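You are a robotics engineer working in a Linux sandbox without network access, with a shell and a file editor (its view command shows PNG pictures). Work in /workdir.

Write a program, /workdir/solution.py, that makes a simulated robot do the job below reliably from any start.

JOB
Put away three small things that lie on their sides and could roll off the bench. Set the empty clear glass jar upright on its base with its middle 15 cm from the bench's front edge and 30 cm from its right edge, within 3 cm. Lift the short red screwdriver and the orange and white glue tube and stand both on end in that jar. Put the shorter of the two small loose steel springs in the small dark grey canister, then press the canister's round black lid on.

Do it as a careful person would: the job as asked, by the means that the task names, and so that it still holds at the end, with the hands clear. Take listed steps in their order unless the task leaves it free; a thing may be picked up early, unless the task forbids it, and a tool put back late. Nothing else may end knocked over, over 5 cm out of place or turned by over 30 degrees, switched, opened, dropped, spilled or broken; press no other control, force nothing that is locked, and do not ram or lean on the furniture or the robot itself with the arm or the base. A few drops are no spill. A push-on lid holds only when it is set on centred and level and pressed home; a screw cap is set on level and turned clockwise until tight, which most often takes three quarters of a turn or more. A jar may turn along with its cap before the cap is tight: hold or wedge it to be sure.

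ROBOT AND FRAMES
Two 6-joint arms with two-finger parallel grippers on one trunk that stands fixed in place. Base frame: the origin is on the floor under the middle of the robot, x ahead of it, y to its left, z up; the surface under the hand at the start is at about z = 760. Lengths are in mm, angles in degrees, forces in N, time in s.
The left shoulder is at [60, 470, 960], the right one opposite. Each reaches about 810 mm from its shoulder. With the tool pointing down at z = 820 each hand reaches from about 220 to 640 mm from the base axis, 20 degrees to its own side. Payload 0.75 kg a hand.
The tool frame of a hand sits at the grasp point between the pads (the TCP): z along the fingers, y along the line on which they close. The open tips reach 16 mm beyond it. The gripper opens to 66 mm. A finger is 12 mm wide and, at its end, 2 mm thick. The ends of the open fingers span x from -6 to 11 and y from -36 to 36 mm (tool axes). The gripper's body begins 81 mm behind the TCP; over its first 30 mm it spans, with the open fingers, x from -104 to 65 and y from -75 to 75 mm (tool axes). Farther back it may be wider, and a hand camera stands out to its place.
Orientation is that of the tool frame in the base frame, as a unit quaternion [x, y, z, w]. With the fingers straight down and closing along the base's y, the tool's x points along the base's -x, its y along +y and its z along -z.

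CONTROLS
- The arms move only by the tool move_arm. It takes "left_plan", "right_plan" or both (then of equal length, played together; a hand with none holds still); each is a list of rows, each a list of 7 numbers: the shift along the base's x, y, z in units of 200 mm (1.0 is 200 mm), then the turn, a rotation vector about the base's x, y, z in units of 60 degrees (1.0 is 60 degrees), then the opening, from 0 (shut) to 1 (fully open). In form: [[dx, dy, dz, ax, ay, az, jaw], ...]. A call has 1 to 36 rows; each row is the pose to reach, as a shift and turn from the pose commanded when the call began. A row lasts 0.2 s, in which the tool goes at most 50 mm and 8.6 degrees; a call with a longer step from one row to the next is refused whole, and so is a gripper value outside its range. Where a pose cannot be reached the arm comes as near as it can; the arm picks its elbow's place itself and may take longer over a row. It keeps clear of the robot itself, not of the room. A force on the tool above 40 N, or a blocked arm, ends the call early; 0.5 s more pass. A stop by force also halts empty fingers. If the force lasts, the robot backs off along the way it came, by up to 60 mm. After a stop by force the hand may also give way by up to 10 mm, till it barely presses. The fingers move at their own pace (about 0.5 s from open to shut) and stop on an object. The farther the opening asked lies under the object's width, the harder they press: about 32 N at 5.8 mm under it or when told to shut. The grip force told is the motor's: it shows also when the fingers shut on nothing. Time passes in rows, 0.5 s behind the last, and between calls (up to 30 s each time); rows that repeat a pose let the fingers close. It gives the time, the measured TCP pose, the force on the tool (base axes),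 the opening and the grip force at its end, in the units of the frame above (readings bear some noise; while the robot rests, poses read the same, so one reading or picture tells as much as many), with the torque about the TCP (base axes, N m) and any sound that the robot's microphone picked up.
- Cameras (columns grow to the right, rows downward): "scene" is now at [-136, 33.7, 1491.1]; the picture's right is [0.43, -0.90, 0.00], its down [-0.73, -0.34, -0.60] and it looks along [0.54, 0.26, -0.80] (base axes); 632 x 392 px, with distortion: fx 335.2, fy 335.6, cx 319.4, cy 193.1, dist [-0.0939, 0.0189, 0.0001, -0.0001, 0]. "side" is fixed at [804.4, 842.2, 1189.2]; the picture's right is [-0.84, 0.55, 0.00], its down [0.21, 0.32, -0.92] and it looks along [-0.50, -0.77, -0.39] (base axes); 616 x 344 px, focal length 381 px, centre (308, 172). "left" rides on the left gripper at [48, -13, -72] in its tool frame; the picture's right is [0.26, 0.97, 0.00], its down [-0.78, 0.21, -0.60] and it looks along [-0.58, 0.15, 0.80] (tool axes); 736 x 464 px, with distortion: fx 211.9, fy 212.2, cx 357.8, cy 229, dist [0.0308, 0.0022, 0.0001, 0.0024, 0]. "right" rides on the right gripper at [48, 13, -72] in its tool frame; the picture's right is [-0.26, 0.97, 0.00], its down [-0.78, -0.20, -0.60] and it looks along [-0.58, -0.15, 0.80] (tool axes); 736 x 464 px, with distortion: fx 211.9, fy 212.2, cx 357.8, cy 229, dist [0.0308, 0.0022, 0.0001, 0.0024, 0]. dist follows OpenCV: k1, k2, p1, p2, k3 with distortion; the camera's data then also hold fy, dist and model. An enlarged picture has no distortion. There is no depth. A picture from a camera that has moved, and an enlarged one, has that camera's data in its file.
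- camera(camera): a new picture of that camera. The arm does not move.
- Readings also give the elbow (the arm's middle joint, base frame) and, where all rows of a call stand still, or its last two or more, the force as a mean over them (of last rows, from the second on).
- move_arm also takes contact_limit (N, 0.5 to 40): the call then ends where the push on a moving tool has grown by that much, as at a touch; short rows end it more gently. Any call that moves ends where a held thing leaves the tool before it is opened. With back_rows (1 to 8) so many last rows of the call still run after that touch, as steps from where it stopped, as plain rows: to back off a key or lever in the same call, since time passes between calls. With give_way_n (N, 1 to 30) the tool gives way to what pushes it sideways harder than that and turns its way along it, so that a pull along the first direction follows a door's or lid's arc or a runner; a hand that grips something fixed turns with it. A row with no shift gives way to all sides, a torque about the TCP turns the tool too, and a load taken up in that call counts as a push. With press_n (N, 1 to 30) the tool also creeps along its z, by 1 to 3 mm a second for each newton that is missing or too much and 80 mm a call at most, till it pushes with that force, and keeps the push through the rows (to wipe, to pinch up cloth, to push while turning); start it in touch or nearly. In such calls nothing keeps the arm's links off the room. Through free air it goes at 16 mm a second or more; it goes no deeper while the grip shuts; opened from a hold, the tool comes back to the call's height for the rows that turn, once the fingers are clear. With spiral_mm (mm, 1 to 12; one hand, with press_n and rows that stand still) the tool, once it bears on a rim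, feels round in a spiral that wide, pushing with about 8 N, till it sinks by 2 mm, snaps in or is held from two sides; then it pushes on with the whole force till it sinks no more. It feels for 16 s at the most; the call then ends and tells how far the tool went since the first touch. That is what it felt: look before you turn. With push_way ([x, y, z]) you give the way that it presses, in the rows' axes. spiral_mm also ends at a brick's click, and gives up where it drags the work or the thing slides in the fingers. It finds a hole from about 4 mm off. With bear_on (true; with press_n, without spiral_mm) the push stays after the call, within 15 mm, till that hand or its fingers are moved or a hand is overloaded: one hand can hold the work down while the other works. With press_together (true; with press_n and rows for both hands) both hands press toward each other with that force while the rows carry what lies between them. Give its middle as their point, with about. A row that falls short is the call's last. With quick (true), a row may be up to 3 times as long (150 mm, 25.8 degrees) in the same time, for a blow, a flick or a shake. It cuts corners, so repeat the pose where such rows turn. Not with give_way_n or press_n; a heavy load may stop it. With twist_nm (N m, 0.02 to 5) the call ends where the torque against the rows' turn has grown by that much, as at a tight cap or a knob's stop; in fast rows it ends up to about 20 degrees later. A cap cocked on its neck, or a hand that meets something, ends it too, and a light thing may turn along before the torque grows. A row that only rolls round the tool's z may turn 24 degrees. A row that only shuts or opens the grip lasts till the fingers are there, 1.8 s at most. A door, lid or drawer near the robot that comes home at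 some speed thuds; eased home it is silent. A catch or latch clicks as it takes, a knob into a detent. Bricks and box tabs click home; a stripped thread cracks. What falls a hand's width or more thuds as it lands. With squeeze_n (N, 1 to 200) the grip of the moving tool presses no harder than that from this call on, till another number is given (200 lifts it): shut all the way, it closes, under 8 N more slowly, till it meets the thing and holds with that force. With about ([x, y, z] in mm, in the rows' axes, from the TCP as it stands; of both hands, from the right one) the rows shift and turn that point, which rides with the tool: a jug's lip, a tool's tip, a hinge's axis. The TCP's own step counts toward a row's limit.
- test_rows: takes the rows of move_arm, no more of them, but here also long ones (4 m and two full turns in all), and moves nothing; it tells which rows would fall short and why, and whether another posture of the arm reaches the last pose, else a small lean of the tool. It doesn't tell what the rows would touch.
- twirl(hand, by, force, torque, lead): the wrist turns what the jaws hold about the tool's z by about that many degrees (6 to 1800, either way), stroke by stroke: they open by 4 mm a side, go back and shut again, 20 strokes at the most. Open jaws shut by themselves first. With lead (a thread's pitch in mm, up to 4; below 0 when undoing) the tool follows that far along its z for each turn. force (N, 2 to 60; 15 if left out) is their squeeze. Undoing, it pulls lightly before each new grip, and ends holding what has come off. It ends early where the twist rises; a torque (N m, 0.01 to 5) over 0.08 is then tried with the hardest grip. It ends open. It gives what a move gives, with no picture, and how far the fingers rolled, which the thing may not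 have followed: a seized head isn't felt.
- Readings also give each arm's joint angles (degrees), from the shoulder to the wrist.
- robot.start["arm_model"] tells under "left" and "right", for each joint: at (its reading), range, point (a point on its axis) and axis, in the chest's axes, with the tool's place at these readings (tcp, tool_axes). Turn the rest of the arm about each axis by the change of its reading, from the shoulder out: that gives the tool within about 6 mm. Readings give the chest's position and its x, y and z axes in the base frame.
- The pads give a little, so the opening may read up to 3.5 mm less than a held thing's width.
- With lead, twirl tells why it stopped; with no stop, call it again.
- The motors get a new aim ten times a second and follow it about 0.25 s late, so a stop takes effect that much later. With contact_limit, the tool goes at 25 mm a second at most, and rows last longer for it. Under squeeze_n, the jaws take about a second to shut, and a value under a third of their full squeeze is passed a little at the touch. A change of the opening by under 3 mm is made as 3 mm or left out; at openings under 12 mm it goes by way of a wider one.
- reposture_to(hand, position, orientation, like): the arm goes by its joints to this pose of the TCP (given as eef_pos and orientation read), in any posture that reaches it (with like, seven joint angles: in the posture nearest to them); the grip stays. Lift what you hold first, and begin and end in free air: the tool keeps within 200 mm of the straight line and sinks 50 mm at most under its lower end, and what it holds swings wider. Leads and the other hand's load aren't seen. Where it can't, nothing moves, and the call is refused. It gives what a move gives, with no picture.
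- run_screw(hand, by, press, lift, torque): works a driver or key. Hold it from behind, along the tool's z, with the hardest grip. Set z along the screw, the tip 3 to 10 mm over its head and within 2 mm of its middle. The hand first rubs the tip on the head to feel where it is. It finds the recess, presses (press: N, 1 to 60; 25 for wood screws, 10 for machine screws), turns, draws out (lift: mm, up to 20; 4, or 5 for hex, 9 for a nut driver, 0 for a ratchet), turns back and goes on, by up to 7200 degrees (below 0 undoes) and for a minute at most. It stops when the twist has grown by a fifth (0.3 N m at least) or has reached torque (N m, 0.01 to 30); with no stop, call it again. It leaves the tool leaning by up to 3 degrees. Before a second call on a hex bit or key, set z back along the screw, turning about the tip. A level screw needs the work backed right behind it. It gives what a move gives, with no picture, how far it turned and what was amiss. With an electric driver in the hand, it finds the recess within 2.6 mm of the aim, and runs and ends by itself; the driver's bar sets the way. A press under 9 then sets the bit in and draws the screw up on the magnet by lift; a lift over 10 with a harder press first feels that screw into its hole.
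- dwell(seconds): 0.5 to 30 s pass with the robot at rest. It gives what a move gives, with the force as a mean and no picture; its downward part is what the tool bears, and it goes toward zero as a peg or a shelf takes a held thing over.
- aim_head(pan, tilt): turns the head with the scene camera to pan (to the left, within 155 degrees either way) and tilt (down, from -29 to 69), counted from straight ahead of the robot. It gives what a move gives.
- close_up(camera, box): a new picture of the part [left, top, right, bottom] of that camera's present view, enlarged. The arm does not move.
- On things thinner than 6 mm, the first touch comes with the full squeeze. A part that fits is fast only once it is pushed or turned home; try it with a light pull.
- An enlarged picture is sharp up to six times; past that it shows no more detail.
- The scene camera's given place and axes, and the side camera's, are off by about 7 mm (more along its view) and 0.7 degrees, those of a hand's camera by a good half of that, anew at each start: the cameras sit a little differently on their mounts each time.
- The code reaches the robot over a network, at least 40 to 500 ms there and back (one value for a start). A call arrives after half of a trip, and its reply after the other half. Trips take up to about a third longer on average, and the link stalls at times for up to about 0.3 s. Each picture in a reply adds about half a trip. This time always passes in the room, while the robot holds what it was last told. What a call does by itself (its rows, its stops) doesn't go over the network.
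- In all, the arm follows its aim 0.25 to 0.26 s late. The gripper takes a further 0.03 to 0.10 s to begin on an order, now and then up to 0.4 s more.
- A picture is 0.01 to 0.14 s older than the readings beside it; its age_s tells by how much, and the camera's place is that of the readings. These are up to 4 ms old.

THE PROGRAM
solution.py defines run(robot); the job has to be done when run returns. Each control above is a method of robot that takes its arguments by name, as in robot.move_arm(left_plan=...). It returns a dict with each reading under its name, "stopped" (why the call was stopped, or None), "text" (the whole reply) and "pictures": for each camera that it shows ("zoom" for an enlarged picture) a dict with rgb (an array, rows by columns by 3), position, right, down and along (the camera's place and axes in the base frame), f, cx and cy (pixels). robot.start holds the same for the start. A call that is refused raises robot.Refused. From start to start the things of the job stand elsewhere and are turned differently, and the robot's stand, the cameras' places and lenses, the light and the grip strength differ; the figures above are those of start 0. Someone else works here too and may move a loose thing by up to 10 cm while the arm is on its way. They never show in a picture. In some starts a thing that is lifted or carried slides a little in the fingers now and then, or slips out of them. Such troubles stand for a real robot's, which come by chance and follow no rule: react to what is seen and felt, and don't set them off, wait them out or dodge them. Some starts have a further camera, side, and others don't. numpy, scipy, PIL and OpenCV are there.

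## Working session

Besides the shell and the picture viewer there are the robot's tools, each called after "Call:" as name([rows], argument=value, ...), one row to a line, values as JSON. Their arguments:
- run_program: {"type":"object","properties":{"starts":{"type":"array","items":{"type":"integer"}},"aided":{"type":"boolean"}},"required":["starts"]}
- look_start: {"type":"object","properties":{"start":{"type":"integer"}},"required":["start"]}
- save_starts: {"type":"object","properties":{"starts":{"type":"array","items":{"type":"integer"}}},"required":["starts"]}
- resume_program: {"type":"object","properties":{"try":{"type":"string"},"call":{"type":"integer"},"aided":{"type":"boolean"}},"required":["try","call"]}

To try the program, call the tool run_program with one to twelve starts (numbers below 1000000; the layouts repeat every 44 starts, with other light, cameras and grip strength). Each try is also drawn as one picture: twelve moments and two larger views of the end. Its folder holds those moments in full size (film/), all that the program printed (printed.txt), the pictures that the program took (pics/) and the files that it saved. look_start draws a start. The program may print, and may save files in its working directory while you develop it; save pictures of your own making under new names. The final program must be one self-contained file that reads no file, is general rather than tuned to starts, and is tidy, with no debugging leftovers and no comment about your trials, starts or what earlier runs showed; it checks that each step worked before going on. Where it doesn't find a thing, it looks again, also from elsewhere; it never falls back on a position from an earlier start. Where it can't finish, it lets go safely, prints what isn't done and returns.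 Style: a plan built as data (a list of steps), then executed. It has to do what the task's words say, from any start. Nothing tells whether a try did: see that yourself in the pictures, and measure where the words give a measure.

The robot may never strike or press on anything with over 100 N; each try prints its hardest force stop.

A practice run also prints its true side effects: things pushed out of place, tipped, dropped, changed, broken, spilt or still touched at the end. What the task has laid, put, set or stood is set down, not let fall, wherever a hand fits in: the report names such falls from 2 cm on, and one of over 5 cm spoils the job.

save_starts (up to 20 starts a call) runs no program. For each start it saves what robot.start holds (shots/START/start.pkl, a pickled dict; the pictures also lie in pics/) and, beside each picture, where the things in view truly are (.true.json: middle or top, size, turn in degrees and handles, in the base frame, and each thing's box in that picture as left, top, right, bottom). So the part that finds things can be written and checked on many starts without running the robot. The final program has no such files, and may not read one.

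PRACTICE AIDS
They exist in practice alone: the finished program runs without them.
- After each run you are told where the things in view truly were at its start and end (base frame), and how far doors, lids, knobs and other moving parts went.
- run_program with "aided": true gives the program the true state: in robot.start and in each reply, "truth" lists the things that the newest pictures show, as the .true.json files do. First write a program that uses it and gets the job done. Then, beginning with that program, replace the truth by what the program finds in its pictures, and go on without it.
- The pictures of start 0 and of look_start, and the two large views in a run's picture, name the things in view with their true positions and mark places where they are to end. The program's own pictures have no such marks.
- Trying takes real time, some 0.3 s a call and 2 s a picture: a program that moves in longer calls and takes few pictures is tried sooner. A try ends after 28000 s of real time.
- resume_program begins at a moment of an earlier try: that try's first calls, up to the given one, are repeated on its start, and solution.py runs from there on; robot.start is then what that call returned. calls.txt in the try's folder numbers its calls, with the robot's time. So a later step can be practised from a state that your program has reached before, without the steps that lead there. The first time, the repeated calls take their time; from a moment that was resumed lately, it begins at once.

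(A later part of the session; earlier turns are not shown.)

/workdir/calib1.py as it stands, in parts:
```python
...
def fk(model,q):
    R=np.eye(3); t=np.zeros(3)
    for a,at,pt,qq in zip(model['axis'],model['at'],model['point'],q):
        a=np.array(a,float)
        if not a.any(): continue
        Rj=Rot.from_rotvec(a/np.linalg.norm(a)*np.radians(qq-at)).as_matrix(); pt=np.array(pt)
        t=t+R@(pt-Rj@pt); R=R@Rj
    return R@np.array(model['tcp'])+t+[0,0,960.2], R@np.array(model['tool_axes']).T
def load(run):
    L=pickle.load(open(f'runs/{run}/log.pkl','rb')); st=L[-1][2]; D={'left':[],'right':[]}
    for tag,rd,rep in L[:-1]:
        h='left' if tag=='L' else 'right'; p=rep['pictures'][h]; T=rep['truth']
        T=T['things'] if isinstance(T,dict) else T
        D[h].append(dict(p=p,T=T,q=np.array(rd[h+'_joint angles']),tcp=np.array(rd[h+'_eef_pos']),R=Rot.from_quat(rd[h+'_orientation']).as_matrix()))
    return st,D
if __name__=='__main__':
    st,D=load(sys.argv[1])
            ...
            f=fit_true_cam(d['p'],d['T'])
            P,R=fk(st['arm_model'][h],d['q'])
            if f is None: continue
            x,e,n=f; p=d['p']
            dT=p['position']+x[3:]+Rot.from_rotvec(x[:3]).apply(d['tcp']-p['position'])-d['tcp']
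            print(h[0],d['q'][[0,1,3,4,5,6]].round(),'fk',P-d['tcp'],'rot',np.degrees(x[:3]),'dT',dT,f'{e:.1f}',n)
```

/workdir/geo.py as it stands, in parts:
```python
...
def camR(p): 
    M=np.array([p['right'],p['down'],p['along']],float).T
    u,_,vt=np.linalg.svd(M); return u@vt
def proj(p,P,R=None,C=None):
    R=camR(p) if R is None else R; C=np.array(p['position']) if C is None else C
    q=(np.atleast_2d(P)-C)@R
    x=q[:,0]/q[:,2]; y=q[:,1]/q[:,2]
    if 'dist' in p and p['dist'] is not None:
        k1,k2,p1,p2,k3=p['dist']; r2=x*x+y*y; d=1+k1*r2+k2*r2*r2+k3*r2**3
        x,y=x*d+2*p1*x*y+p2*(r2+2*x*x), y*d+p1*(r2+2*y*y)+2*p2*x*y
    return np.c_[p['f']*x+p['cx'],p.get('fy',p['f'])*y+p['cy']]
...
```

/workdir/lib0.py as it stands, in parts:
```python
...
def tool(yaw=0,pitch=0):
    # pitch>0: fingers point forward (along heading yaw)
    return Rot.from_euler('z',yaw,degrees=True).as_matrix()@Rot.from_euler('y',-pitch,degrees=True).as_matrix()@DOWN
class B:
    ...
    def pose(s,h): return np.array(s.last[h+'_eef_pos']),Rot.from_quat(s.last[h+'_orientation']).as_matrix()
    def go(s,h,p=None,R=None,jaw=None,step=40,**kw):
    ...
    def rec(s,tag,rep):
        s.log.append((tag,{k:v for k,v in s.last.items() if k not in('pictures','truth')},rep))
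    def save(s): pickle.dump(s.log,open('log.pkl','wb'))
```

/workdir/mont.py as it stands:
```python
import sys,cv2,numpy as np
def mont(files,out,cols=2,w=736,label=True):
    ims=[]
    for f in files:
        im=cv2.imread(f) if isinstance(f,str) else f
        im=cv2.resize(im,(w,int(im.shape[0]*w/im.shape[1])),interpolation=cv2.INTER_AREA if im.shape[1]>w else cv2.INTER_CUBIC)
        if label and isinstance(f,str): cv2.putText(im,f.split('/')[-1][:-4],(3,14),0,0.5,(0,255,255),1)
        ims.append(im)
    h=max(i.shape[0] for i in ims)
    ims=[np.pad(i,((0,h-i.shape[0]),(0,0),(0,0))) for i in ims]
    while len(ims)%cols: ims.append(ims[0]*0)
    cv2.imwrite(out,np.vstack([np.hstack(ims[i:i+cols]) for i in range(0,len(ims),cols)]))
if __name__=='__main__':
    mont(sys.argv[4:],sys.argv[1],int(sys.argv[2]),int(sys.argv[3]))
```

View /workdir/v/m.png

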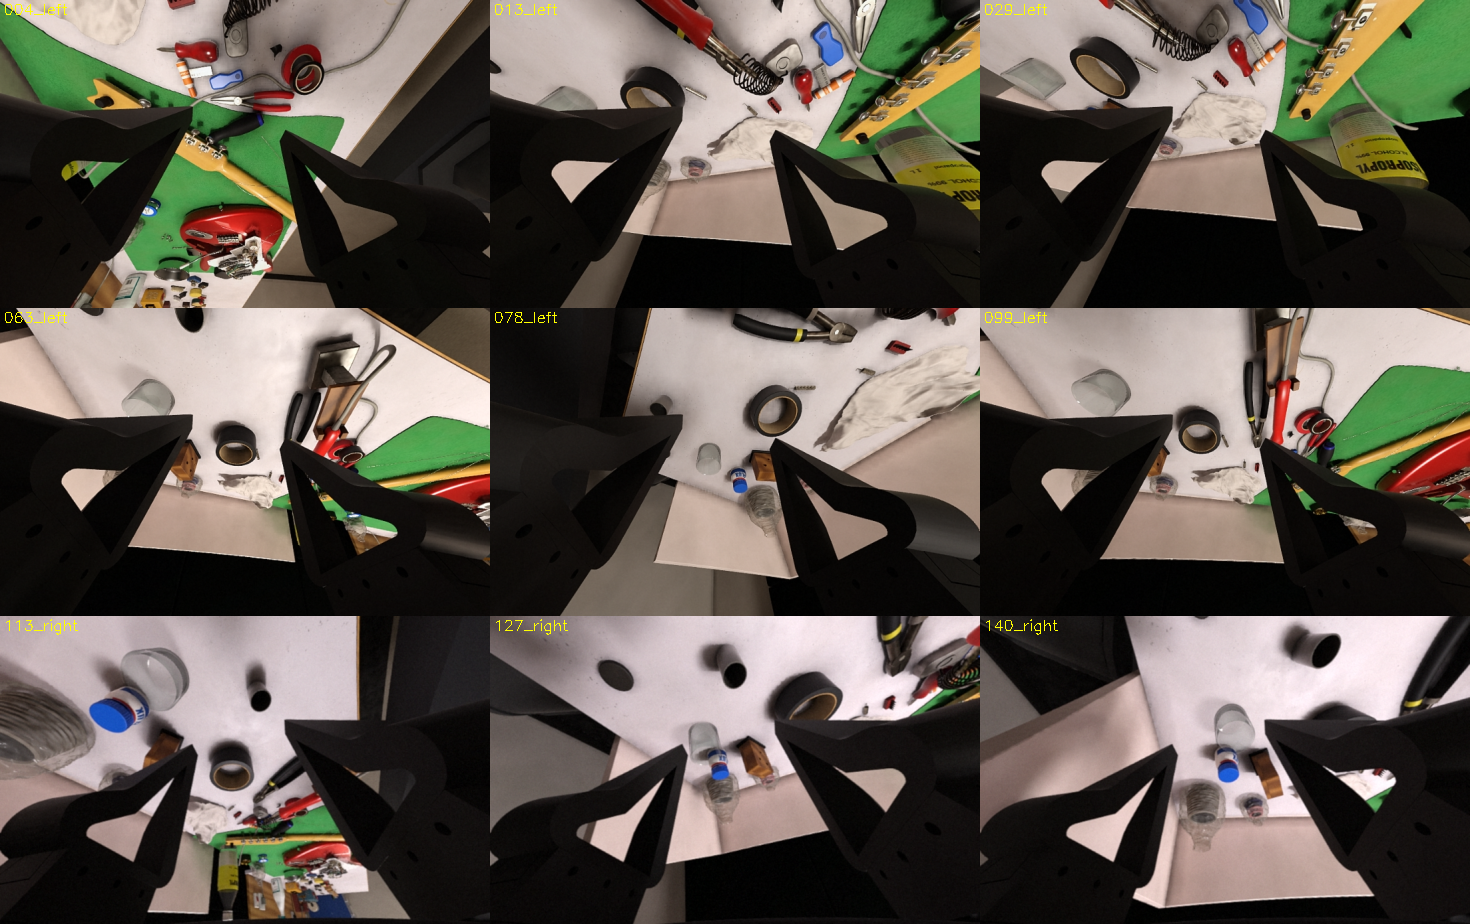

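```bash
cd /workdir; cat > ba.py <<'E'
from geo import *
from calib1 import load,fk
import sys,itertools,time
from scipy.sparse import lil_matrix, coo_matrix
from scipy.sparse.linalg import spsolve
np.set_printoptions(precision=1,suppress=True,linewidth=200)
def rays(p,uv):
    K=np.array([[p['f'],0,p['cx']],[0,p.get('fy',p['f']),p['cy']],[0,0,1]])
    n=cv2.undistortPointsIter(np.asarray(uv,float).reshape(-1,1,2),K,np.array(p.get('dist',np.zeros(5)),float),None,None,(3,20,1e-6)).reshape(-1,2)
    r=np.c_[n,np.ones(len(n))]; return r/np.linalg.norm(r,axis=1,keepdims=True)
sift=cv2.SIFT_create(contrastThreshold=0.02)
def feats(p,fmask,z=770,res=0.8):
    xs=np.arange(190,800,res); ys=np.arange(-250,800,res)
    X,Y=np.meshgrid(xs,ys); P=np.c_[X.ravel(),Y.ravel(),np.full(X.size,z)]
    R=camR(p); q=(P-p['position'])@R; uv=proj(p,P); ok=(q[:,2]>0.35*np.linalg.norm(q,axis=1))&(np.linalg.norm(q,axis=1)<2.6*(p['position'][2]-z))
    uv[~ok]=-9; m=uv.reshape(X.shape+(2,)).astype(np.float32)
    g=cv2.cvtColor(p['rgb'],cv2.COLOR_RGB2GRAY); g=(255*(g/255.)**0.6).astype(np.uint8)
    o=cv2.remap(g,m,None,cv2.INTER_CUBIC); mk=cv2.remap(fmask,m,None,cv2.INTER_NEAREST); mk=cv2.erode(mk,np.ones((9,9),np.uint8))
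    kp=sift.detect(o,mk); seen=set(); k2=[]
    for k in kp:
        key=(round(k.pt[0]),round(k.pt[1]),round(k.size))
        if key in seen or k.size>25: continue
        seen.add(key); k.angle=0; k2.append(k)
    k2,des=sift.compute(o,k2)
    xy=np.array([k.pt for k in k2])*res+[xs[0],ys[0]]
    d=np.c_[xy,np.full(len(xy),z)]-p['position']; d/=np.linalg.norm(d,axis=1,keepdims=True)
    des=np.sqrt(des/des.sum(1,keepdims=True))
    return xy,d@R,des
def tracks(ps,F):
    par={}
    def find(a):
        while par.setdefault(a,a)!=a: a=par[a]
        return a
    for i,j in itertools.combinations(range(len(ps)),2):
        a,b=F[i],F[j]; S=a[2]@b[2].T; D=np.linalg.norm(a[0][:,None]-b[0][None],axis=2)
        S=np.where(D<90,S,0); jj=S.argmax(1); ii=np.arange(len(jj)); s1=S[ii,jj]; mut=S.argmax(0)[jj]==ii
        S[ii,jj]=0; s2=S.max(1); ok=mut&(1-s1<0.55*(1-s2))&(s1>0.93)
        ii,jj=ii[ok],jj[ok]
        if len(ii)<15: continue
        u=a[1][ii]; v=b[1][jj]
        E,m=cv2.findEssentialMat(u[:,:2]/u[:,2:],v[:,:2]/v[:,2:],np.eye(3),cv2.RANSAC,0.999,0.7/212)
        if m is None or m.sum()<14: continue
        for x,y in zip(ii[m.ravel()>0],jj[m.ravel()>0]): par[find((i,x))]=find((j,y))
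    T={}
    for k in list(par): T.setdefault(find(k),[]).append(k)
    return [t for t in T.values() if len(t)>=3 and len({i for i,_ in t})==len(t)]
def skew(v):
    M=np.zeros(v.shape[:-1]+(3,3)); M[...,0,1]=-v[...,2];M[...,0,2]=v[...,1];M[...,1,0]=v[...,2];M[...,1,2]=-v[...,0];M[...,2,0]=-v[...,1];M[...,2,1]=v[...,0]; return M
def bundle(ps,F,T):
    n=len(ps); R0=np.array([camR(p) for p in ps]); C0=np.array([p['position'] for p in ps]); R=R0.copy(); C=C0.copy()
    ci=np.array([i for t in T for i,_ in t]); pi=np.array([k for k,t in enumerate(T) for _ in t]); b=np.array([F[i][1][x] for t in T for i,x in t])
    X=np.array([np.r_[np.mean([F[i][0][x] for i,x in t],0),770] for t in T]); X0=X.copy(); m=len(X)
    for it in range(40):
        sc=max(0.002,0.06*0.8**it)
        d=X[pi]-C[ci]; L=np.linalg.norm(d,axis=1); u=d/L[:,None]; w=np.einsum('nij,nj->ni',R[ci],b); r=u-w
        e=np.linalg.norm(r,axis=1); wt=1/np.sqrt(1+(e/sc)**2)/sc
        Jx=(np.eye(3)-u[:,:,None]*u[:,None])/L[:,None,None]; Jr=skew(w)
        J=np.concatenate([Jr,-Jx,Jx],2)*wt[:,None,None]
        cols=np.concatenate([ci[:,None]*6+np.arange(6),6*n+pi[:,None]*3+np.arange(3)],1)
        rows=np.arange(len(ci)*3).reshape(-1,3)
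        A=coo_matrix((J.ravel(),(np.repeat(rows.ravel(),9),np.repeat(cols,3,0).ravel())),shape=(len(ci)*3,6*n+3*m)).tocsr()
        pw=np.r_[np.tile([1/.1]*3+[1/20]*3,n),np.full(3*m,1/1000)]
        pr=np.r_[np.c_[Rot.from_matrix(R@R0.transpose(0,2,1)).as_rotvec(),C-C0].ravel(),(X-X0).ravel()]
        from scipy.sparse import diags
        dx=-spsolve((A.T@A+diags(pw**2)).tocsc(),A.T@(r*wt[:,None]).ravel()+pw**2*pr)
        dc=dx[:6*n].reshape(n,6); R=Rot.from_rotvec(dc[:,:3]).as_matrix()@R; C+=dc[:,3:]; X+=dx[6*n:].reshape(m,3)
    return R,C,X,ci,pi,e
if __name__=='__main__':
    run=sys.argv[1]; st,D=load(run); ps=[];F=[];meta=[]
    for h in D:
        mx=np.percentile([d['p']['rgb'].max(2) for d in D[h]],90,axis=0); fm=cv2.morphologyEx((mx<70).astype(np.uint8),cv2.MORPH_OPEN,np.ones((5,5),np.uint8))
        fm[:150]=0; fm=255*(1-cv2.dilate(fm,np.ones((7,7),np.uint8))); cv2.imwrite(f'v/fm_{h}.png',fm)
        for d in D[h]: ps.append(d['p']); F.append(feats(d['p'],fm)); meta.append((h,d))
    T=tracks(ps,F); print(len(T),'tracks',np.mean([len(f[0]) for f in F]))
    R,C,X,ci,pi,e=bundle(ps,F,T); print('median err px',np.median(e)*212)
    out=[dict(h=h,q=d['q'],tcp=d['tcp'],Rt=d['R'],R0=camR(d['p']),C0=d['p']['position'],R=R[i],C=C[i],n=int(((ci==i)&(e<0.004)).sum())) for i,(h,d) in enumerate(meta)]
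    pickle.dump((st['arm_model'],out,X),open(f'ba_{run}.pkl','wb'))
E
time python3 ba.py 006_start3; time python3 ba.py 006_start10; python3 -c "
from ba import *
am,out,X=pickle.load(open('ba_006_start3.pkl','rb'))
for o in out[:34]:
    dR=o['R']@o['R0'].T; dT=o['C']+dR@(o['tcp']-o['C0'])-o['tcp']
    print(o['h'][0],o['q'][[0,1,3,4,5,6]].round(),'fk',fk(am[o['h']],o['q'])[0]-o['tcp'],'rot',Rot.from_matrix(dR).as_rotvec(degrees=True),'dT',dT,o['n'])
"
```

```text
2680 tracks 768.0
median err px 0.21351284521834182
2277 tracks 641.9054054054054
median err px 0.21941373666757316
l [ 2. 18. 85.  6. 78. 80.] fk [ 0.1 -0.   0.7] rot [ 2.  -0.1  3.1] dT [ 7.3  3.2 -3.4] 305
l [-0. 18. 85.  6. 78. 80.] fk [0.1 0.2 0.5] rot [ 2.1 -0.   3.1] dT [ 7.3  3.  -3.4] 291
l [24. 33. 53.  4. 99. 32.] fk [-0.1 -0.   0.4] rot [ 1.9 -1.2  3.7] dT [ 7.9 -0.5 -2.5] 254
l [ 25.  35.  50.   3. 100.  32.] fk [ 0.  -0.2  0.3] rot [ 1.7 -1.3  3.7] dT [ 7.5 -0.9 -2.6] 234
l [ 15.   5. 106.  12.  53. -34.] fk [ 0.3 -0.   0.5] rot [0.3 0.2 2.7] dT [ 6.1  0.5 -1.2] 167
l [ 15.   1. 107.  11.  54. -33.] fk [-0.1 -0.2  0.2] rot [0.  0.3 2.7] dT [ 6.9  1.2 -0.8] 191
l [ 12.  42.  39.  -8. 111. -31.] fk [-0.2 -0.2 -0.2] rot [ 2.6 -2.1  3.4] dT [11.  -3.2 -3.5] 478
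l [ 11.  50.  29.  -8. 115. -32.] fk [-0.   0.1  0.7] rot [ 2.7 -2.   3.4] dT [10.9 -3.9 -3.4] 414
l [-1. 27. 71. 21. 92. 73.] fk [0.  0.3 0.5] rot [2.9 1.4 3.3] dT [ 6.7  3.5 -6.6] 461
l [-1. 25. 74. 22. 88. 73.] fk [ 0.1  0.3 -0. ] rot [2.7 1.6 3.3] dT [ 6.5  3.5 -6.6] 471
l [ -2.  11.  91.  22.  65. -54.] fk [0.1 0.3 0.6] rot [0.7 1.1 3.1] dT [ 7.1  1.4 -5.2] 193
l [ -2.   8.  95.  21.  60. -53.] fk [0.1 0.2 0.8] rot [0.3 1.  3. ] dT [ 7.4  1.1 -4. ] 188
l [ 4. 14. 82.  9. 93. 54.] fk [-0.2 -0.1  0.2] rot [2.8 0.1 3.3] dT [ 9.   4.8 -3.8] 270
l [ 4. 16. 82. 11. 88. 54.] fk [0.1 0.3 0.3] rot [2.7 0.2 3.3] dT [ 8.2  4.5 -4.4] 311
l [  5.  34.  51.   0. 105.   1.] fk [ 0.3  0.1 -0.1] rot [ 2.8 -0.9  3.6] dT [11.4 -0.4 -4.1] 371
l [  5.  32.  55.   0. 104.   0.] fk [ 0.2 -0.  -0.1] rot [ 2.9 -1.   3.5] dT [11.5 -0.3 -3.5] 363
l [ 26.  21.  82. -22.  64.  58.] fk [0.1 0.1 0. ] rot [-0.8 -2.2  2. ] dT [ 5.7 -5.1  1. ] 230
l [ 26.  22.  79. -21.  64.  58.] fk [ 0.1 -0.4  0.4] rot [-0.9 -2.1  2. ] dT [ 5.4 -4.9  1. ] 218
l [ 10.  29.  63.  15.  86. -76.] fk [ 0.2 -0.1  0.5] rot [1.7 0.4 3.6] dT [ 6.5 -2.1 -4.1] 187
l [  8.  30.  59.  15.  88. -78.] fk [ 0.  -0.   0.4] rot [1.6 0.5 3.7] dT [ 7.5 -2.5 -4.1] 154
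l [ 14.  15.  87.  16.  61. -43.] fk [0.2 0.  0.5] rot [0.3 0.5 3. ] dT [ 5.4 -0.7 -2.6] 134
l [ 14.  11.  92.  18.  59. -45.] fk [0.1 0.1 0.1] rot [0.2 0.6 2.9] dT [ 5.3 -0.2 -2.7] 175
l [ 58.  27.  61.  -0.  91. -55.] fk [0.7 0.1 0.5] rot [-0.4 -1.7  3.5] dT [-0.2 -2.4  2.3] 192
l [ 60.  29.  61.  -1.  91. -53.] fk [-0.   0.2  0.3] rot [-0.6 -1.9  3.5] dT [-0.9 -2.5  2.6] 187
l [ 64.  15.  90. -14.  72.  70.] fk [ 0.1 -0.2  0.7] rot [-1.8 -1.9  2.5] dT [ 0.3 -0.1  4.3] 143
l [ 64.  10.  93. -14.  72.  70.] fk [0.1 0.1 0.6] rot [-1.9 -1.7  2.4] dT [0.7 0.7 4.7] 149
l [ 40.  25.  74.  35.  74. -76.] fk [ 0.2 -0.1 -0. ] rot [1.7 1.2 3. ] dT [-0.6  1.5 -2.7] 102
l [ 42.  25.  79.  35.  66. -78.] fk [ 0.5 -0.3  0.1] rot [1.5 1.1 2.7] dT [-1.7  1.5 -2.5] 86
l [ 55.  17.  82.  -2.  84. -69.] fk [-0.3 -0.4  0.4] rot [-0.4 -2.1  3. ] dT [ 0.6 -0.8  1.9] 192
l [ 55.  14.  84.  -3.  84. -67.] fk [ 0.3  0.1 -0.5] rot [-0.4 -2.   3. ] dT [ 1.4 -0.7  2.5] 201
l [ 50.  14.  80.  -1.  83. -24.] fk [-0.1 -0.1 -0.2] rot [-0.2 -1.6  3.2] dT [ 4.  -1.   2.1] 225
l [ 61.  41.  46.  -3.  98. -30.] fk [0.1 0.2 0.5] rot [-0.5 -2.5  3.4] dT [-1.7 -2.9  2.1] 83
l [ 65.  18.  78. -23.  81.  80.] fk [0.2 0.  0. ] rot [-2.4 -2.3  2.2] dT [-0.4 -1.1  5.2] 229
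l [52. 22. 66. -3. 88. 47.] fk [-0.1 -0.2  0.8] rot [-0.4 -1.8  3.4] dT [2.2 0.3 2.1] 233
real	2m37.796s
user	3m27.351s
sys	0m6.218s

real	1m29.268s
user	2m6.713s
sys	0m4.877s
```

```bash
cd /workdir; cat > fitk.py <<'E'
from geo import *
import sys
np.set_printoptions(precision=2,suppress=True,linewidth=200)
IDX=[0,1,3,4,5,6]
def chain(model,q):
    R=np.eye(3); t=np.array([0,0,960.2]); ax=[];pt=[]
    for k in IDX:
        a=np.array(model['axis'][k],float); a/=np.linalg.norm(a); p=np.array(model['point'][k])
        ax.append(R@a); pt.append(R@p+t)
        Rj=Rot.from_rotvec(a*np.radians(q[k]-model['at'][k])).as_matrix()
        t=t+R@(p-Rj@p); R=R@Rj
    return np.array(ax),np.array(pt),R@np.array(model['tcp'])+t,R@np.array(model['tool_axes']).T
def grav(ax,pt,tcp,Rt):
    # masses: upper, fore, wrist, gripper
    ms=[(1,0.8,(pt[1]+pt[2])/2),(2,0.32,(pt[2]+pt[3])/2),(3,0.41,(pt[3]+pt[4])/2),(4,0.12,pt[4]*.6+pt[5]*.4),(5,0.85,tcp+Rt@[-25,0,-105])]
    tau=np.zeros(6)
    for j in range(6):
        for l,m,c in ms:
            if l>=j: tau[j]+=ax[j]@np.cross(c-pt[j],[0,0,-9.81*m])/1000
    return tau
def design(am,o,prev,terms):
    ax,pt,tcp,Rt=chain(am[o['h']],o['q']); C=o['C0']
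    J=np.r_[ax.T,np.cross(ax,C-pt).T]  # rot, trans per rad
    q=np.radians(o['q'][IDX]); tau=grav(ax,pt,tcp,Rt); cols={}
    cols['off']=J
    cols['cam']=np.block([[Rt,np.zeros((3,3))],[np.zeros((3,3)),Rt]])
    cols['grav']=(J*tau)[:,1:]
    cols['gsign']=(J*np.tanh(tau/0.03))[:,3:]
    cols['scale']=J*q
    cols['sin']=np.c_[J*np.sin(q),J*np.cos(q)]
    cols['back']=J*np.sign(o['q'][IDX]-prev[IDX])
    cols['tcp']=np.r_[Rt,np.cross(Rt.T,C-tcp).T]
    return np.concatenate([cols[t] for t in terms],1),[(t,cols[t].shape[1]) for t in terms]
def fit(run,terms,show=False):
    am,out,X=pickle.load(open(f'ba_{run}.pkl','rb'))
    A=[];b=[];prev=out[0]['q']
    for o in out:
        D,lay=design(am,o,prev,terms); prev=o['q']
        if o['n']<60: continue
        G=np.zeros((6,7)); G[:3,:3]=np.eye(3); G[3:,:3]=np.cross(np.eye(3),o['C0']-[400,150,900]).T; G[3:,3:6]=np.eye(3); G[3:,6]=o['C0']-[400,150,900]
        A.append(np.c_[G,D*(o['h']=='left'),D*(o['h']=='right')]); b.append(np.r_[Rot.from_matrix(o['R']@o['R0'].T).as_rotvec(),o['C']-o['C0']])
    w=np.array([300]*3+[1]*3); A=np.array(A); b=np.array(b)
    Aw=(A*w[:,None]).reshape(-1,A.shape[2]); bw=(b*w).ravel()
    pri=[0.5]*3+[100]*3+[0.1]
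    for h in range(2):
        for t,n in lay: pri+= [0.007]*3+[3.5]*3 if t=='cam' else [0.03]*n
    x=np.linalg.solve(Aw.T@Aw/.25+np.diag(1/np.array(pri)**2),Aw.T@bw/.25); r=b-A@x
    print(run,terms,'rms rot',np.degrees(r[:,:3].std(0)),'pos',r[:,3:].std(0))
    if show:
        print(' gauge',np.degrees(x[:3]),x[3:6],x[6]); k=7
        for h in 'LR':
            for t,n in lay:
                v=x[k:k+n]; k+=n; print('  ',h,t,np.r_[np.degrees(v[:3]),v[3:]] if t=='cam' else np.degrees(v))
    return r
if __name__=='__main__':
  for run in ['006_start3','006_start10']:
    for terms in [['off','cam'],['off','cam','grav'],['off','cam','scale'],['off','cam','back'],['off','cam','grav','gsign'],['off','cam','grav','scale'],['off','cam','grav','sin'],['off','cam','grav','back']]: fit(run,terms)
    fit(run,['off','cam','grav','gsign','back'],True)
E
python3 fitk.py
```

```text
006_start3 ['off', 'cam'] rms rot [0.07 0.08 0.05] pos [0.5  0.39 0.48]
006_start3 ['off', 'cam', 'grav'] rms rot [0.06 0.08 0.05] pos [0.49 0.38 0.41]
006_start3 ['off', 'cam', 'scale'] rms rot [0.06 0.08 0.04] pos [0.45 0.37 0.44]
006_start3 ['off', 'cam', 'back'] rms rot [0.07 0.08 0.06] pos [0.5  0.36 0.47]
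006_start3 ['off', 'cam', 'grav', 'gsign'] rms rot [0.06 0.08 0.05] pos [0.47 0.37 0.41]
006_start3 ['off', 'cam', 'grav', 'scale'] rms rot [0.06 0.08 0.04] pos [0.46 0.37 0.39]
006_start3 ['off', 'cam', 'grav', 'sin'] rms rot [0.05 0.07 0.04] pos [0.44 0.35 0.36]
006_start3 ['off', 'cam', 'grav', 'back'] rms rot [0.06 0.08 0.05] pos [0.49 0.36 0.41]
006_start3 ['off', 'cam', 'grav', 'gsign', 'back'] rms rot [0.06 0.08 0.05] pos [0.48 0.35 0.41]
 gauge [-0.27  0.86 -1.4 ] [-3.98  0.12 -4.34] 0.0002310310931964831
   L off [ 0.62 -0.09 -0.65 -2.18 -1.49  5.16]
   L cam [-0.12 -0.08 -0.28 -1.9   0.64 -4.18]
   L grav [-0.01  0.2   0.09 -0.08  0.01]
   L gsign [-0.01  0.02 -0.05]
   L back [ 0.01  0.02  0.03 -0.    0.03  0.  ]
   R off [-0.41  0.16 -0.17  0.16 -0.38 -0.39]
   R cam [ 0.24  0.39 -0.05 -3.36  1.4  -3.97]
   R grav [-0.05  0.14 -0.79 -0.95  0.01]
   R gsign [ 0.1  -0.38  0.33]
   R back [ 0.01  0.    0.   -0.01  0.05  0.03]
006_start10 ['off', 'cam'] rms rot [0.11 0.11 0.11] pos [0.8  0.83 0.82]
006_start10 ['off', 'cam', 'grav'] rms rot [0.1  0.11 0.11] pos [0.79 0.8  0.77]
006_start10 ['off', 'cam', 'scale'] rms rot [0.1 0.1 0.1] pos [0.79 0.8  0.81]
006_start10 ['off', 'cam', 'back'] rms rot [0.1 0.1 0.1] pos [0.8  0.81 0.81]
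006_start10 ['off', 'cam', 'grav', 'gsign'] rms rot [0.1  0.11 0.11] pos [0.79 0.8  0.76]
006_start10 ['off', 'cam', 'grav', 'scale'] rms rot [0.1  0.11 0.1 ] pos [0.77 0.76 0.75]
006_start10 ['off', 'cam', 'grav', 'sin'] rms rot [0.1  0.1  0.09] pos [0.76 0.78 0.73]
006_start10 ['off', 'cam', 'grav', 'back'] rms rot [0.09 0.11 0.1 ] pos [0.78 0.78 0.76]
006_start10 ['off', 'cam', 'grav', 'gsign', 'back'] rms rot [0.09 0.1  0.1 ] pos [0.78 0.78 0.75]
 gauge [ 0.3  -0.71  0.63] [-0.46 -7.01 -0.21] -0.005319212120763638
   L off [-2.14  0.41 -1.39  4.32 -0.5  -2.93]
   L cam [-0.25 -0.12  0.11  3.52  0.98 -0.61]
   L grav [-0.02  0.35 -0.04 -0.08 -0.02]
   L gsign [ 0.02 -0.02  0.02]
   L back [ 0.01 -0.01 -0.02  0.   -0.01  0.01]
   R off [ 0.22 -1.44 -0.75  1.64 -2.14  2.29]
   R cam [ 0.03 -0.36  0.13 -3.57  0.04 -5.38]
   R grav [ 0.05  0.52  0.03 -1.1  -0.03]
   R gsign [-0.   -2.14 -0.82]
   R back [-0.   -0.07 -0.13 -0.04 -0.15 -0.2 ]
```

```bash
cd /workdir; cat lib0.py > solution.py; cat >> solution.py <<'E'
def proj(p,P):
    R=np.array([p['right'],p['down'],p['along']]); q=R@(np.array(P)-p['position'])
    return p['f']*q[0]/q[2]+p['cx'],p['f']*q[1]/q[2]+p['cy']
def run(robot):
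    b=B(robot); p=robot.start['pictures']['side']
    b.go('right',[300,-330,1080],tool(0,0))
    T=np.array([480,330,900.])
    v=T+[0,0,40]-p['position']; v/=np.linalg.norm(v)
    z=np.array([0,0,-1.]); z-=v*(z@v); z/=np.linalg.norm(z)
    def snap(tag,w,c):
        P,R=b.pose('left'); u,vv=proj(p,P+R@c); r=robot.close_up(camera='side',box=[int(u-w/2),int(vv-w*.4),int(u+w/2),int(vv+w*.4)]); b.rec(tag,r)
    T=T+[20,-30,70]
    v=T+[0,0,40]-p['position']; v/=np.linalg.norm(v)
    z=np.array([0,0,-1.]); z-=v*(z@v); z/=np.linalg.norm(z)
    b.go('left',T,np.c_[v,np.cross(z,v),z],jaw=0.25); b.go('left',T,np.c_[v,np.cross(z,v),z]); print(b.last['left_finger_gap'])
    snap('x',110,[0,0,-40]); snap('xx',260,[0,0,-100])
    b.go('left',T,np.c_[np.cross(v,z),v,z]); b.go('left',T,np.c_[np.cross(v,z),v,z])
    snap('y',110,[0,0,-40]); snap('yy',260,[0,0,-100])
    b.go('left',[380,60,900],tool(-50,0),jaw=1)
    for j in [1,0.6,0.3,0.0]:
        b.go('left',None,None,jaw=j); b.go('left',None,None,jaw=j)
        b.rec('h',robot.camera(camera='left'))
        b.rec('hz',robot.close_up(camera='left',box=[260,130,460,256]))
    b.save()
E
```

```text
(no output)
```

Call:
run_program(starts=[3])

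```text
start 3: the program crashed; ended at 9 s after 5 calls; force stops 0; side effects: none; picture: runs/007_start3/film.png
truly, at the start (base frame, mm): glass jar middle [424.0, -38.0, 792.0], turned 104.0 degrees; workbench end top [300.0, 0.0, 760.0], turned -90.0 degrees; short screwdriver middle [582.0, 403.0, 770.0], turned -99.0 degrees; glue tube middle [585.0, 439.0, 767.0], turned 23.0 degrees; short spring middle [586.0, 304.0, 764.0], turned -69.0 degrees; canister middle [277.0, 23.0, 784.0], turned 60.0 degrees; soldering iron middle [409.0, 295.0, 837.0], turned 28.0 degrees; canister lid middle [320.0, -110.0, 763.0], turned -90.0 degrees; lid middle [542.0, -59.0, 824.0], turned -155.0 degrees; handle rest middle [289.0, 230.0, 808.0], turned -152.0 degrees; flux jar middle [542.0, -59.0, 794.0], turned -155.0 degrees; drilling block middle [566.0, 31.0, 802.0], turned -152.0 degrees; cloth tape middle [479.0, 146.0, 784.0], turned -90.0 degrees; slip-joint pliers middle [405.0, 272.0, 768.0], turned -155.0 degrees; slip-joint pliers handle middle [395.0, 246.0, 768.0], turned to 0.0 degrees (shut 0.0, open 28.0); insulating tape middle [393.0, 408.0, 786.0], turned -90.0 degrees
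truly, at the end (base frame, mm): glass jar middle [424.0, -38.0, 792.0], turned 104.0 degrees; workbench end top [300.0, 0.0, 760.0], turned -90.0 degrees; short screwdriver middle [582.0, 403.0, 770.0], turned -99.0 degrees; glue tube middle [585.0, 439.0, 767.0], turned 23.0 degrees; short spring middle [586.0, 304.0, 764.0], turned -69.0 degrees; canister middle [277.0, 23.0, 784.0], turned 60.0 degrees; soldering iron middle [409.0, 295.0, 837.0], turned 28.0 degrees; iron stand middle [494.0, 355.0, 807.0], turned -165.0 degrees; long spring middle [506.0, 217.0, 764.0], turned -55.0 degrees; bit holder middle [588.0, 349.0, 764.0], turned -160.0 degrees; tape scrap middle [447.0, 382.0, 766.0], turned -90.0 degrees; slip-joint pliers middle [405.0, 272.0, 768.0], turned -155.0 degrees; slip-joint pliers handle middle [395.0, 246.0, 768.0], turned to 0.0 degrees (shut 0.0, open 28.0); insulating tape middle [393.0, 408.0, 786.0], turned -90.0 degrees; cloth tape middle [479.0, 146.0, 784.0], turned -90.0 degrees; pin puller middle [518.0, 431.0, 765.0], turned -156.0 degrees
truly, parts that move: slip-joint pliers handle turns from 0 (shut) to 28 (open) degrees: 0 at the start, 0 to 0 on the way, 0 at the end
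16.9
Traceback (most recent call last):
  File "solution.py", line 39, in run
    snap('x',110,[0,0,-40]); snap('xx',260,[0,0,-100])
                             ~~~~^^^^^^^^^^^^^^^^^^^^^
  File "solution.py", line 34, in snap
    P,R=b.pose('left'); u,vv=proj(p,P+R@c); r=robot.close_up(camera='side',box=[int(u-w/2),int(vv-w*.4),int(u+w/2),int(vv+w*.4)]); b.rec(tag,r)
                                              ~~~~~~~~~~~~~~^^^^^^^^^^^^^^^^^^^^^^^^^^^^^^^^^^^^^^^^^^^^^^^^^^^^^^^^^^^^^^^^^^^^^
Refused: -15 is not a number from 0 to 344
```

```bash
cd /workdir; sed -i 's/box=\[int(u-w\/2),int(vv-w\*.4),int(u+w\/2),int(vv+w\*.4)\]/box=[int(u-w\/2),max(0,int(vv-w*.4)),int(u+w\/2),int(vv+w*.4)]/' solution.py
```

```text
(no output)
```

Call:
run_program(starts=[3], aided=true)

```text
start 3: the program ran to its end; ended at 30 s after 26 calls; force stops 0; side effects: none; picture: runs/008_start3/film.png
truly, at the start (base frame, mm): glass jar middle [424.0, -38.0, 792.0], turned 104.0 degrees; workbench end top [300.0, 0.0, 760.0], turned -90.0 degrees; short screwdriver middle [582.0, 403.0, 770.0], turned -99.0 degrees; glue tube middle [585.0, 439.0, 767.0], turned 23.0 degrees; short spring middle [586.0, 304.0, 764.0], turned -69.0 degrees; canister middle [277.0, 23.0, 784.0], turned 60.0 degrees; soldering iron middle [409.0, 295.0, 837.0], turned 28.0 degrees; canister lid middle [320.0, -110.0, 763.0], turned -90.0 degrees; lid middle [542.0, -59.0, 824.0], turned -155.0 degrees; handle rest middle [289.0, 230.0, 808.0], turned -152.0 degrees; flux jar middle [542.0, -59.0, 794.0], turned -155.0 degrees; drilling block middle [566.0, 31.0, 802.0], turned -152.0 degrees; cloth tape middle [479.0, 146.0, 784.0], turned -90.0 degrees; slip-joint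 pliers middle [405.0, 272.0, 768.0], turned -155.0 degrees; slip-joint pliers handle middle [395.0, 246.0, 768.0], turned to 0.0 degrees (shut 0.0, open 28.0); insulating tape middle [393.0, 408.0, 786.0], turned -90.0 degrees
truly, at the end (base frame, mm): glass jar middle [424.0, -38.0, 792.0], turned 104.0 degrees; workbench end top [300.0, 0.0, 760.0], turned -90.0 degrees; short screwdriver middle [582.0, 403.0, 770.0], turned -99.0 degrees; glue tube middle [585.0, 439.0, 767.0], turned 23.0 degrees; short spring middle [586.0, 304.0, 764.0], turned -69.0 degrees; canister middle [277.0, 23.0, 784.0], turned 60.0 degrees; soldering iron middle [409.0, 295.0, 837.0], turned 28.0 degrees; iron stand middle [494.0, 355.0, 807.0], turned -165.0 degrees; screwdriver bit middle [576.0, 345.0, 771.0], turned -160.0 degrees; screwdriver bit middle [582.0, 347.0, 771.0], turned -160.0 degrees; screwdriver bit middle [588.0, 349.0, 771.0], turned -160.0 degrees; long spring middle [506.0, 217.0, 764.0], turned -55.0 degrees; screwdriver bit middle [594.0, 351.0, 771.0], turned -160.0 degrees; tape scrap middle [447.0, 382.0, 766.0], turned -90.0 degrees; bit holder middle [588.0, 349.0, 764.0], turned -160.0 degrees; slip-joint pliers middle [405.0, 272.0, 768.0], turned -155.0 degrees
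truly, parts that move: slip-joint pliers handle turns from 0 (shut) to 28 (open) degrees: 0 at the start, 0 to 0 on the way, 0 at the end
16.9
```

```bash
cd /workdir; cat > fing.py <<'E'
from geo import *
from mont import mont
L=pickle.load(open('runs/008_start3/log.pkl','rb')); ims=[]
for tag,rd,rep in L[:4]:
    p=rep['pictures']['zoom']; P=np.array(rd['left_eef_pos']); R=Rot.from_quat(rd['left_orientation']).as_matrix()
    s=6 if len(tag)==1 else 2.5; W,H=720,720
    a=(np.arange(W)-W/2)/s; z=(np.arange(H)-H)/s+ (30 if len(tag)==1 else 40); A,Z=np.meshgrid(a,z)
    Q=np.zeros((A.size,3)); Q[:,1 if tag[0]=='x' else 0]=A.ravel(); Q[:,2]=Z.ravel()
    m=proj(p,P+Q@R.T).reshape(H,W,2).astype(np.float32); im=cv2.remap(p['rgb'][...,::-1].copy(),m,None,cv2.INTER_CUBIC); im=(255*(im/255.)**0.55).astype(np.uint8)
    st=10 if len(tag)==1 else 20
    for k in range(-260,200,st):
        u=int(k*s+W/2); cv2.line(im,(u,0),(u,H),(0,160,0) if k else (0,0,255),1) if k%(2*st)==0 else None; cv2.putText(im,str(k),(u-8,12),0,0.33,(0,255,255),1)
        v=int((k-z[0])*s); cv2.line(im,(0,v),(W,v),(0,160,0) if k else (0,0,255),1) if k%(2*st)==0 else None; cv2.putText(im,str(k),(2,v+4),0,0.33,(0,255,255),1)
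    ims.append(im)
mont(ims,'v/m.png',2,720)
E
python3 fing.py
```

```text
(no output)
```

View /workdir/v/m.png

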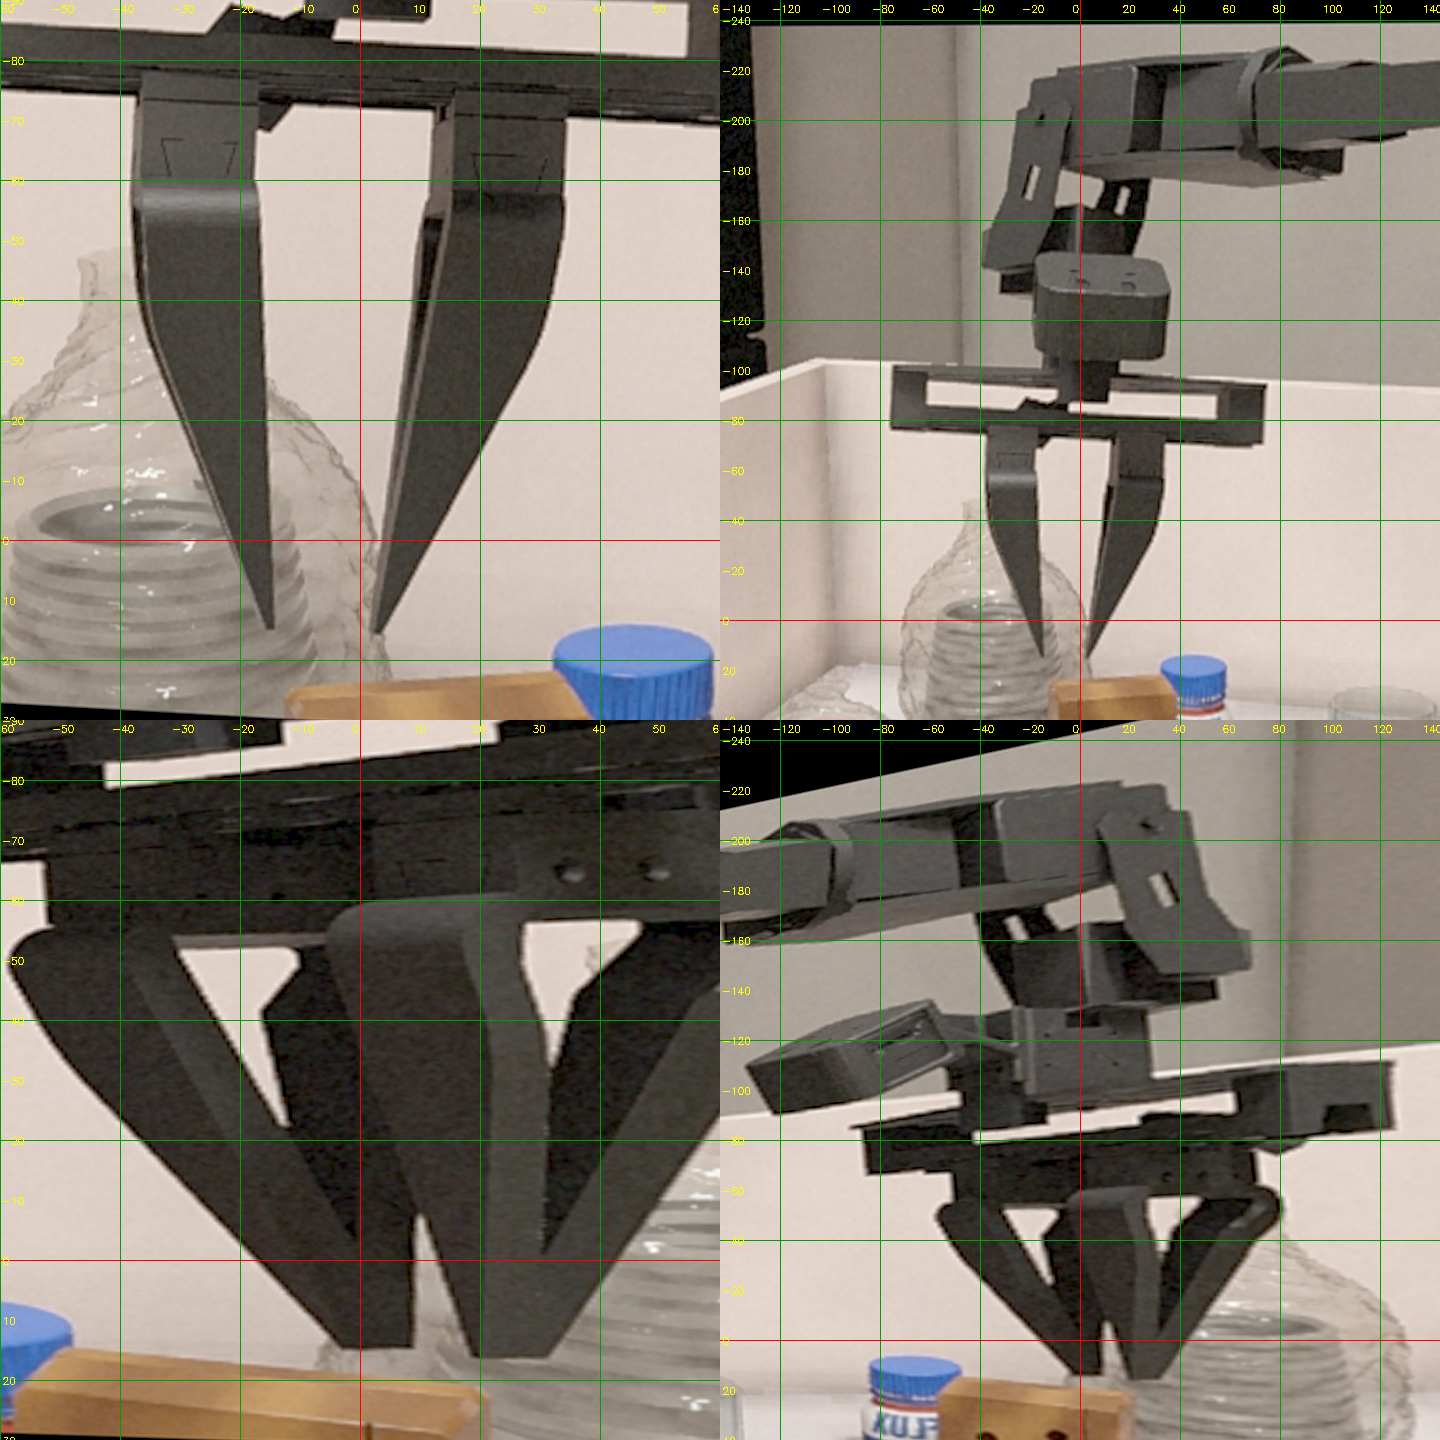

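```bash
cd /workdir; cat > fing2.py <<'E'
from geo import *
from mont import mont
L=pickle.load(open('runs/008_start3/log.pkl','rb')); ims=[]
def finger(g,s):
    sec=[(16,-5.5,5.5,0,1.6),(0,-11,11,1.4,8),(-20,-18,18,3.2,17),(-40,-26,26,5,25),(-55,-30,30,6.3,27)]
    return np.array([[[x,s*(g/2+y),z] for x,y in((x0,y0),(x1,y0),(x1,y1),(x0,y1))] for z,x0,x1,y0,y1 in sec])
for k in (4,5,8,11):
    tag,rd,rep=L[k]
    p=list(rep['pictures'].values())[0]; P=np.array(rd['left_eef_pos']); R=Rot.from_quat(rd['left_orientation']).as_matrix(); g=rd['left_finger_gap']
    Rc=Rot.from_rotvec(R@np.radians([-.12,-.08,-.28])).as_matrix()@camR(p); C=p['position']+R@[-1.9,.64,-4.18]
    im=(255*(p['rgb'][...,::-1]/255.)**0.5).astype(np.uint8).copy()
    for s in(-1,1):
        F=finger(g,s); uv=proj(p,P+F.reshape(-1,3)@R.T,Rc,C).reshape(-1,4,2)
        for a in uv: cv2.polylines(im,[np.int32(a*16)],True,(0,255,0),1,cv2.LINE_AA,4)
        for a in uv.transpose(1,0,2): cv2.polylines(im,[np.int32(a*16)],False,(0,0,255),1,cv2.LINE_AA,4)
    ims.append(im); print(g)
mont(ims,'v/m.png',2,736)
E
python3 fing2.py
```

```text
65.7
65.7
19.8
0.0
```

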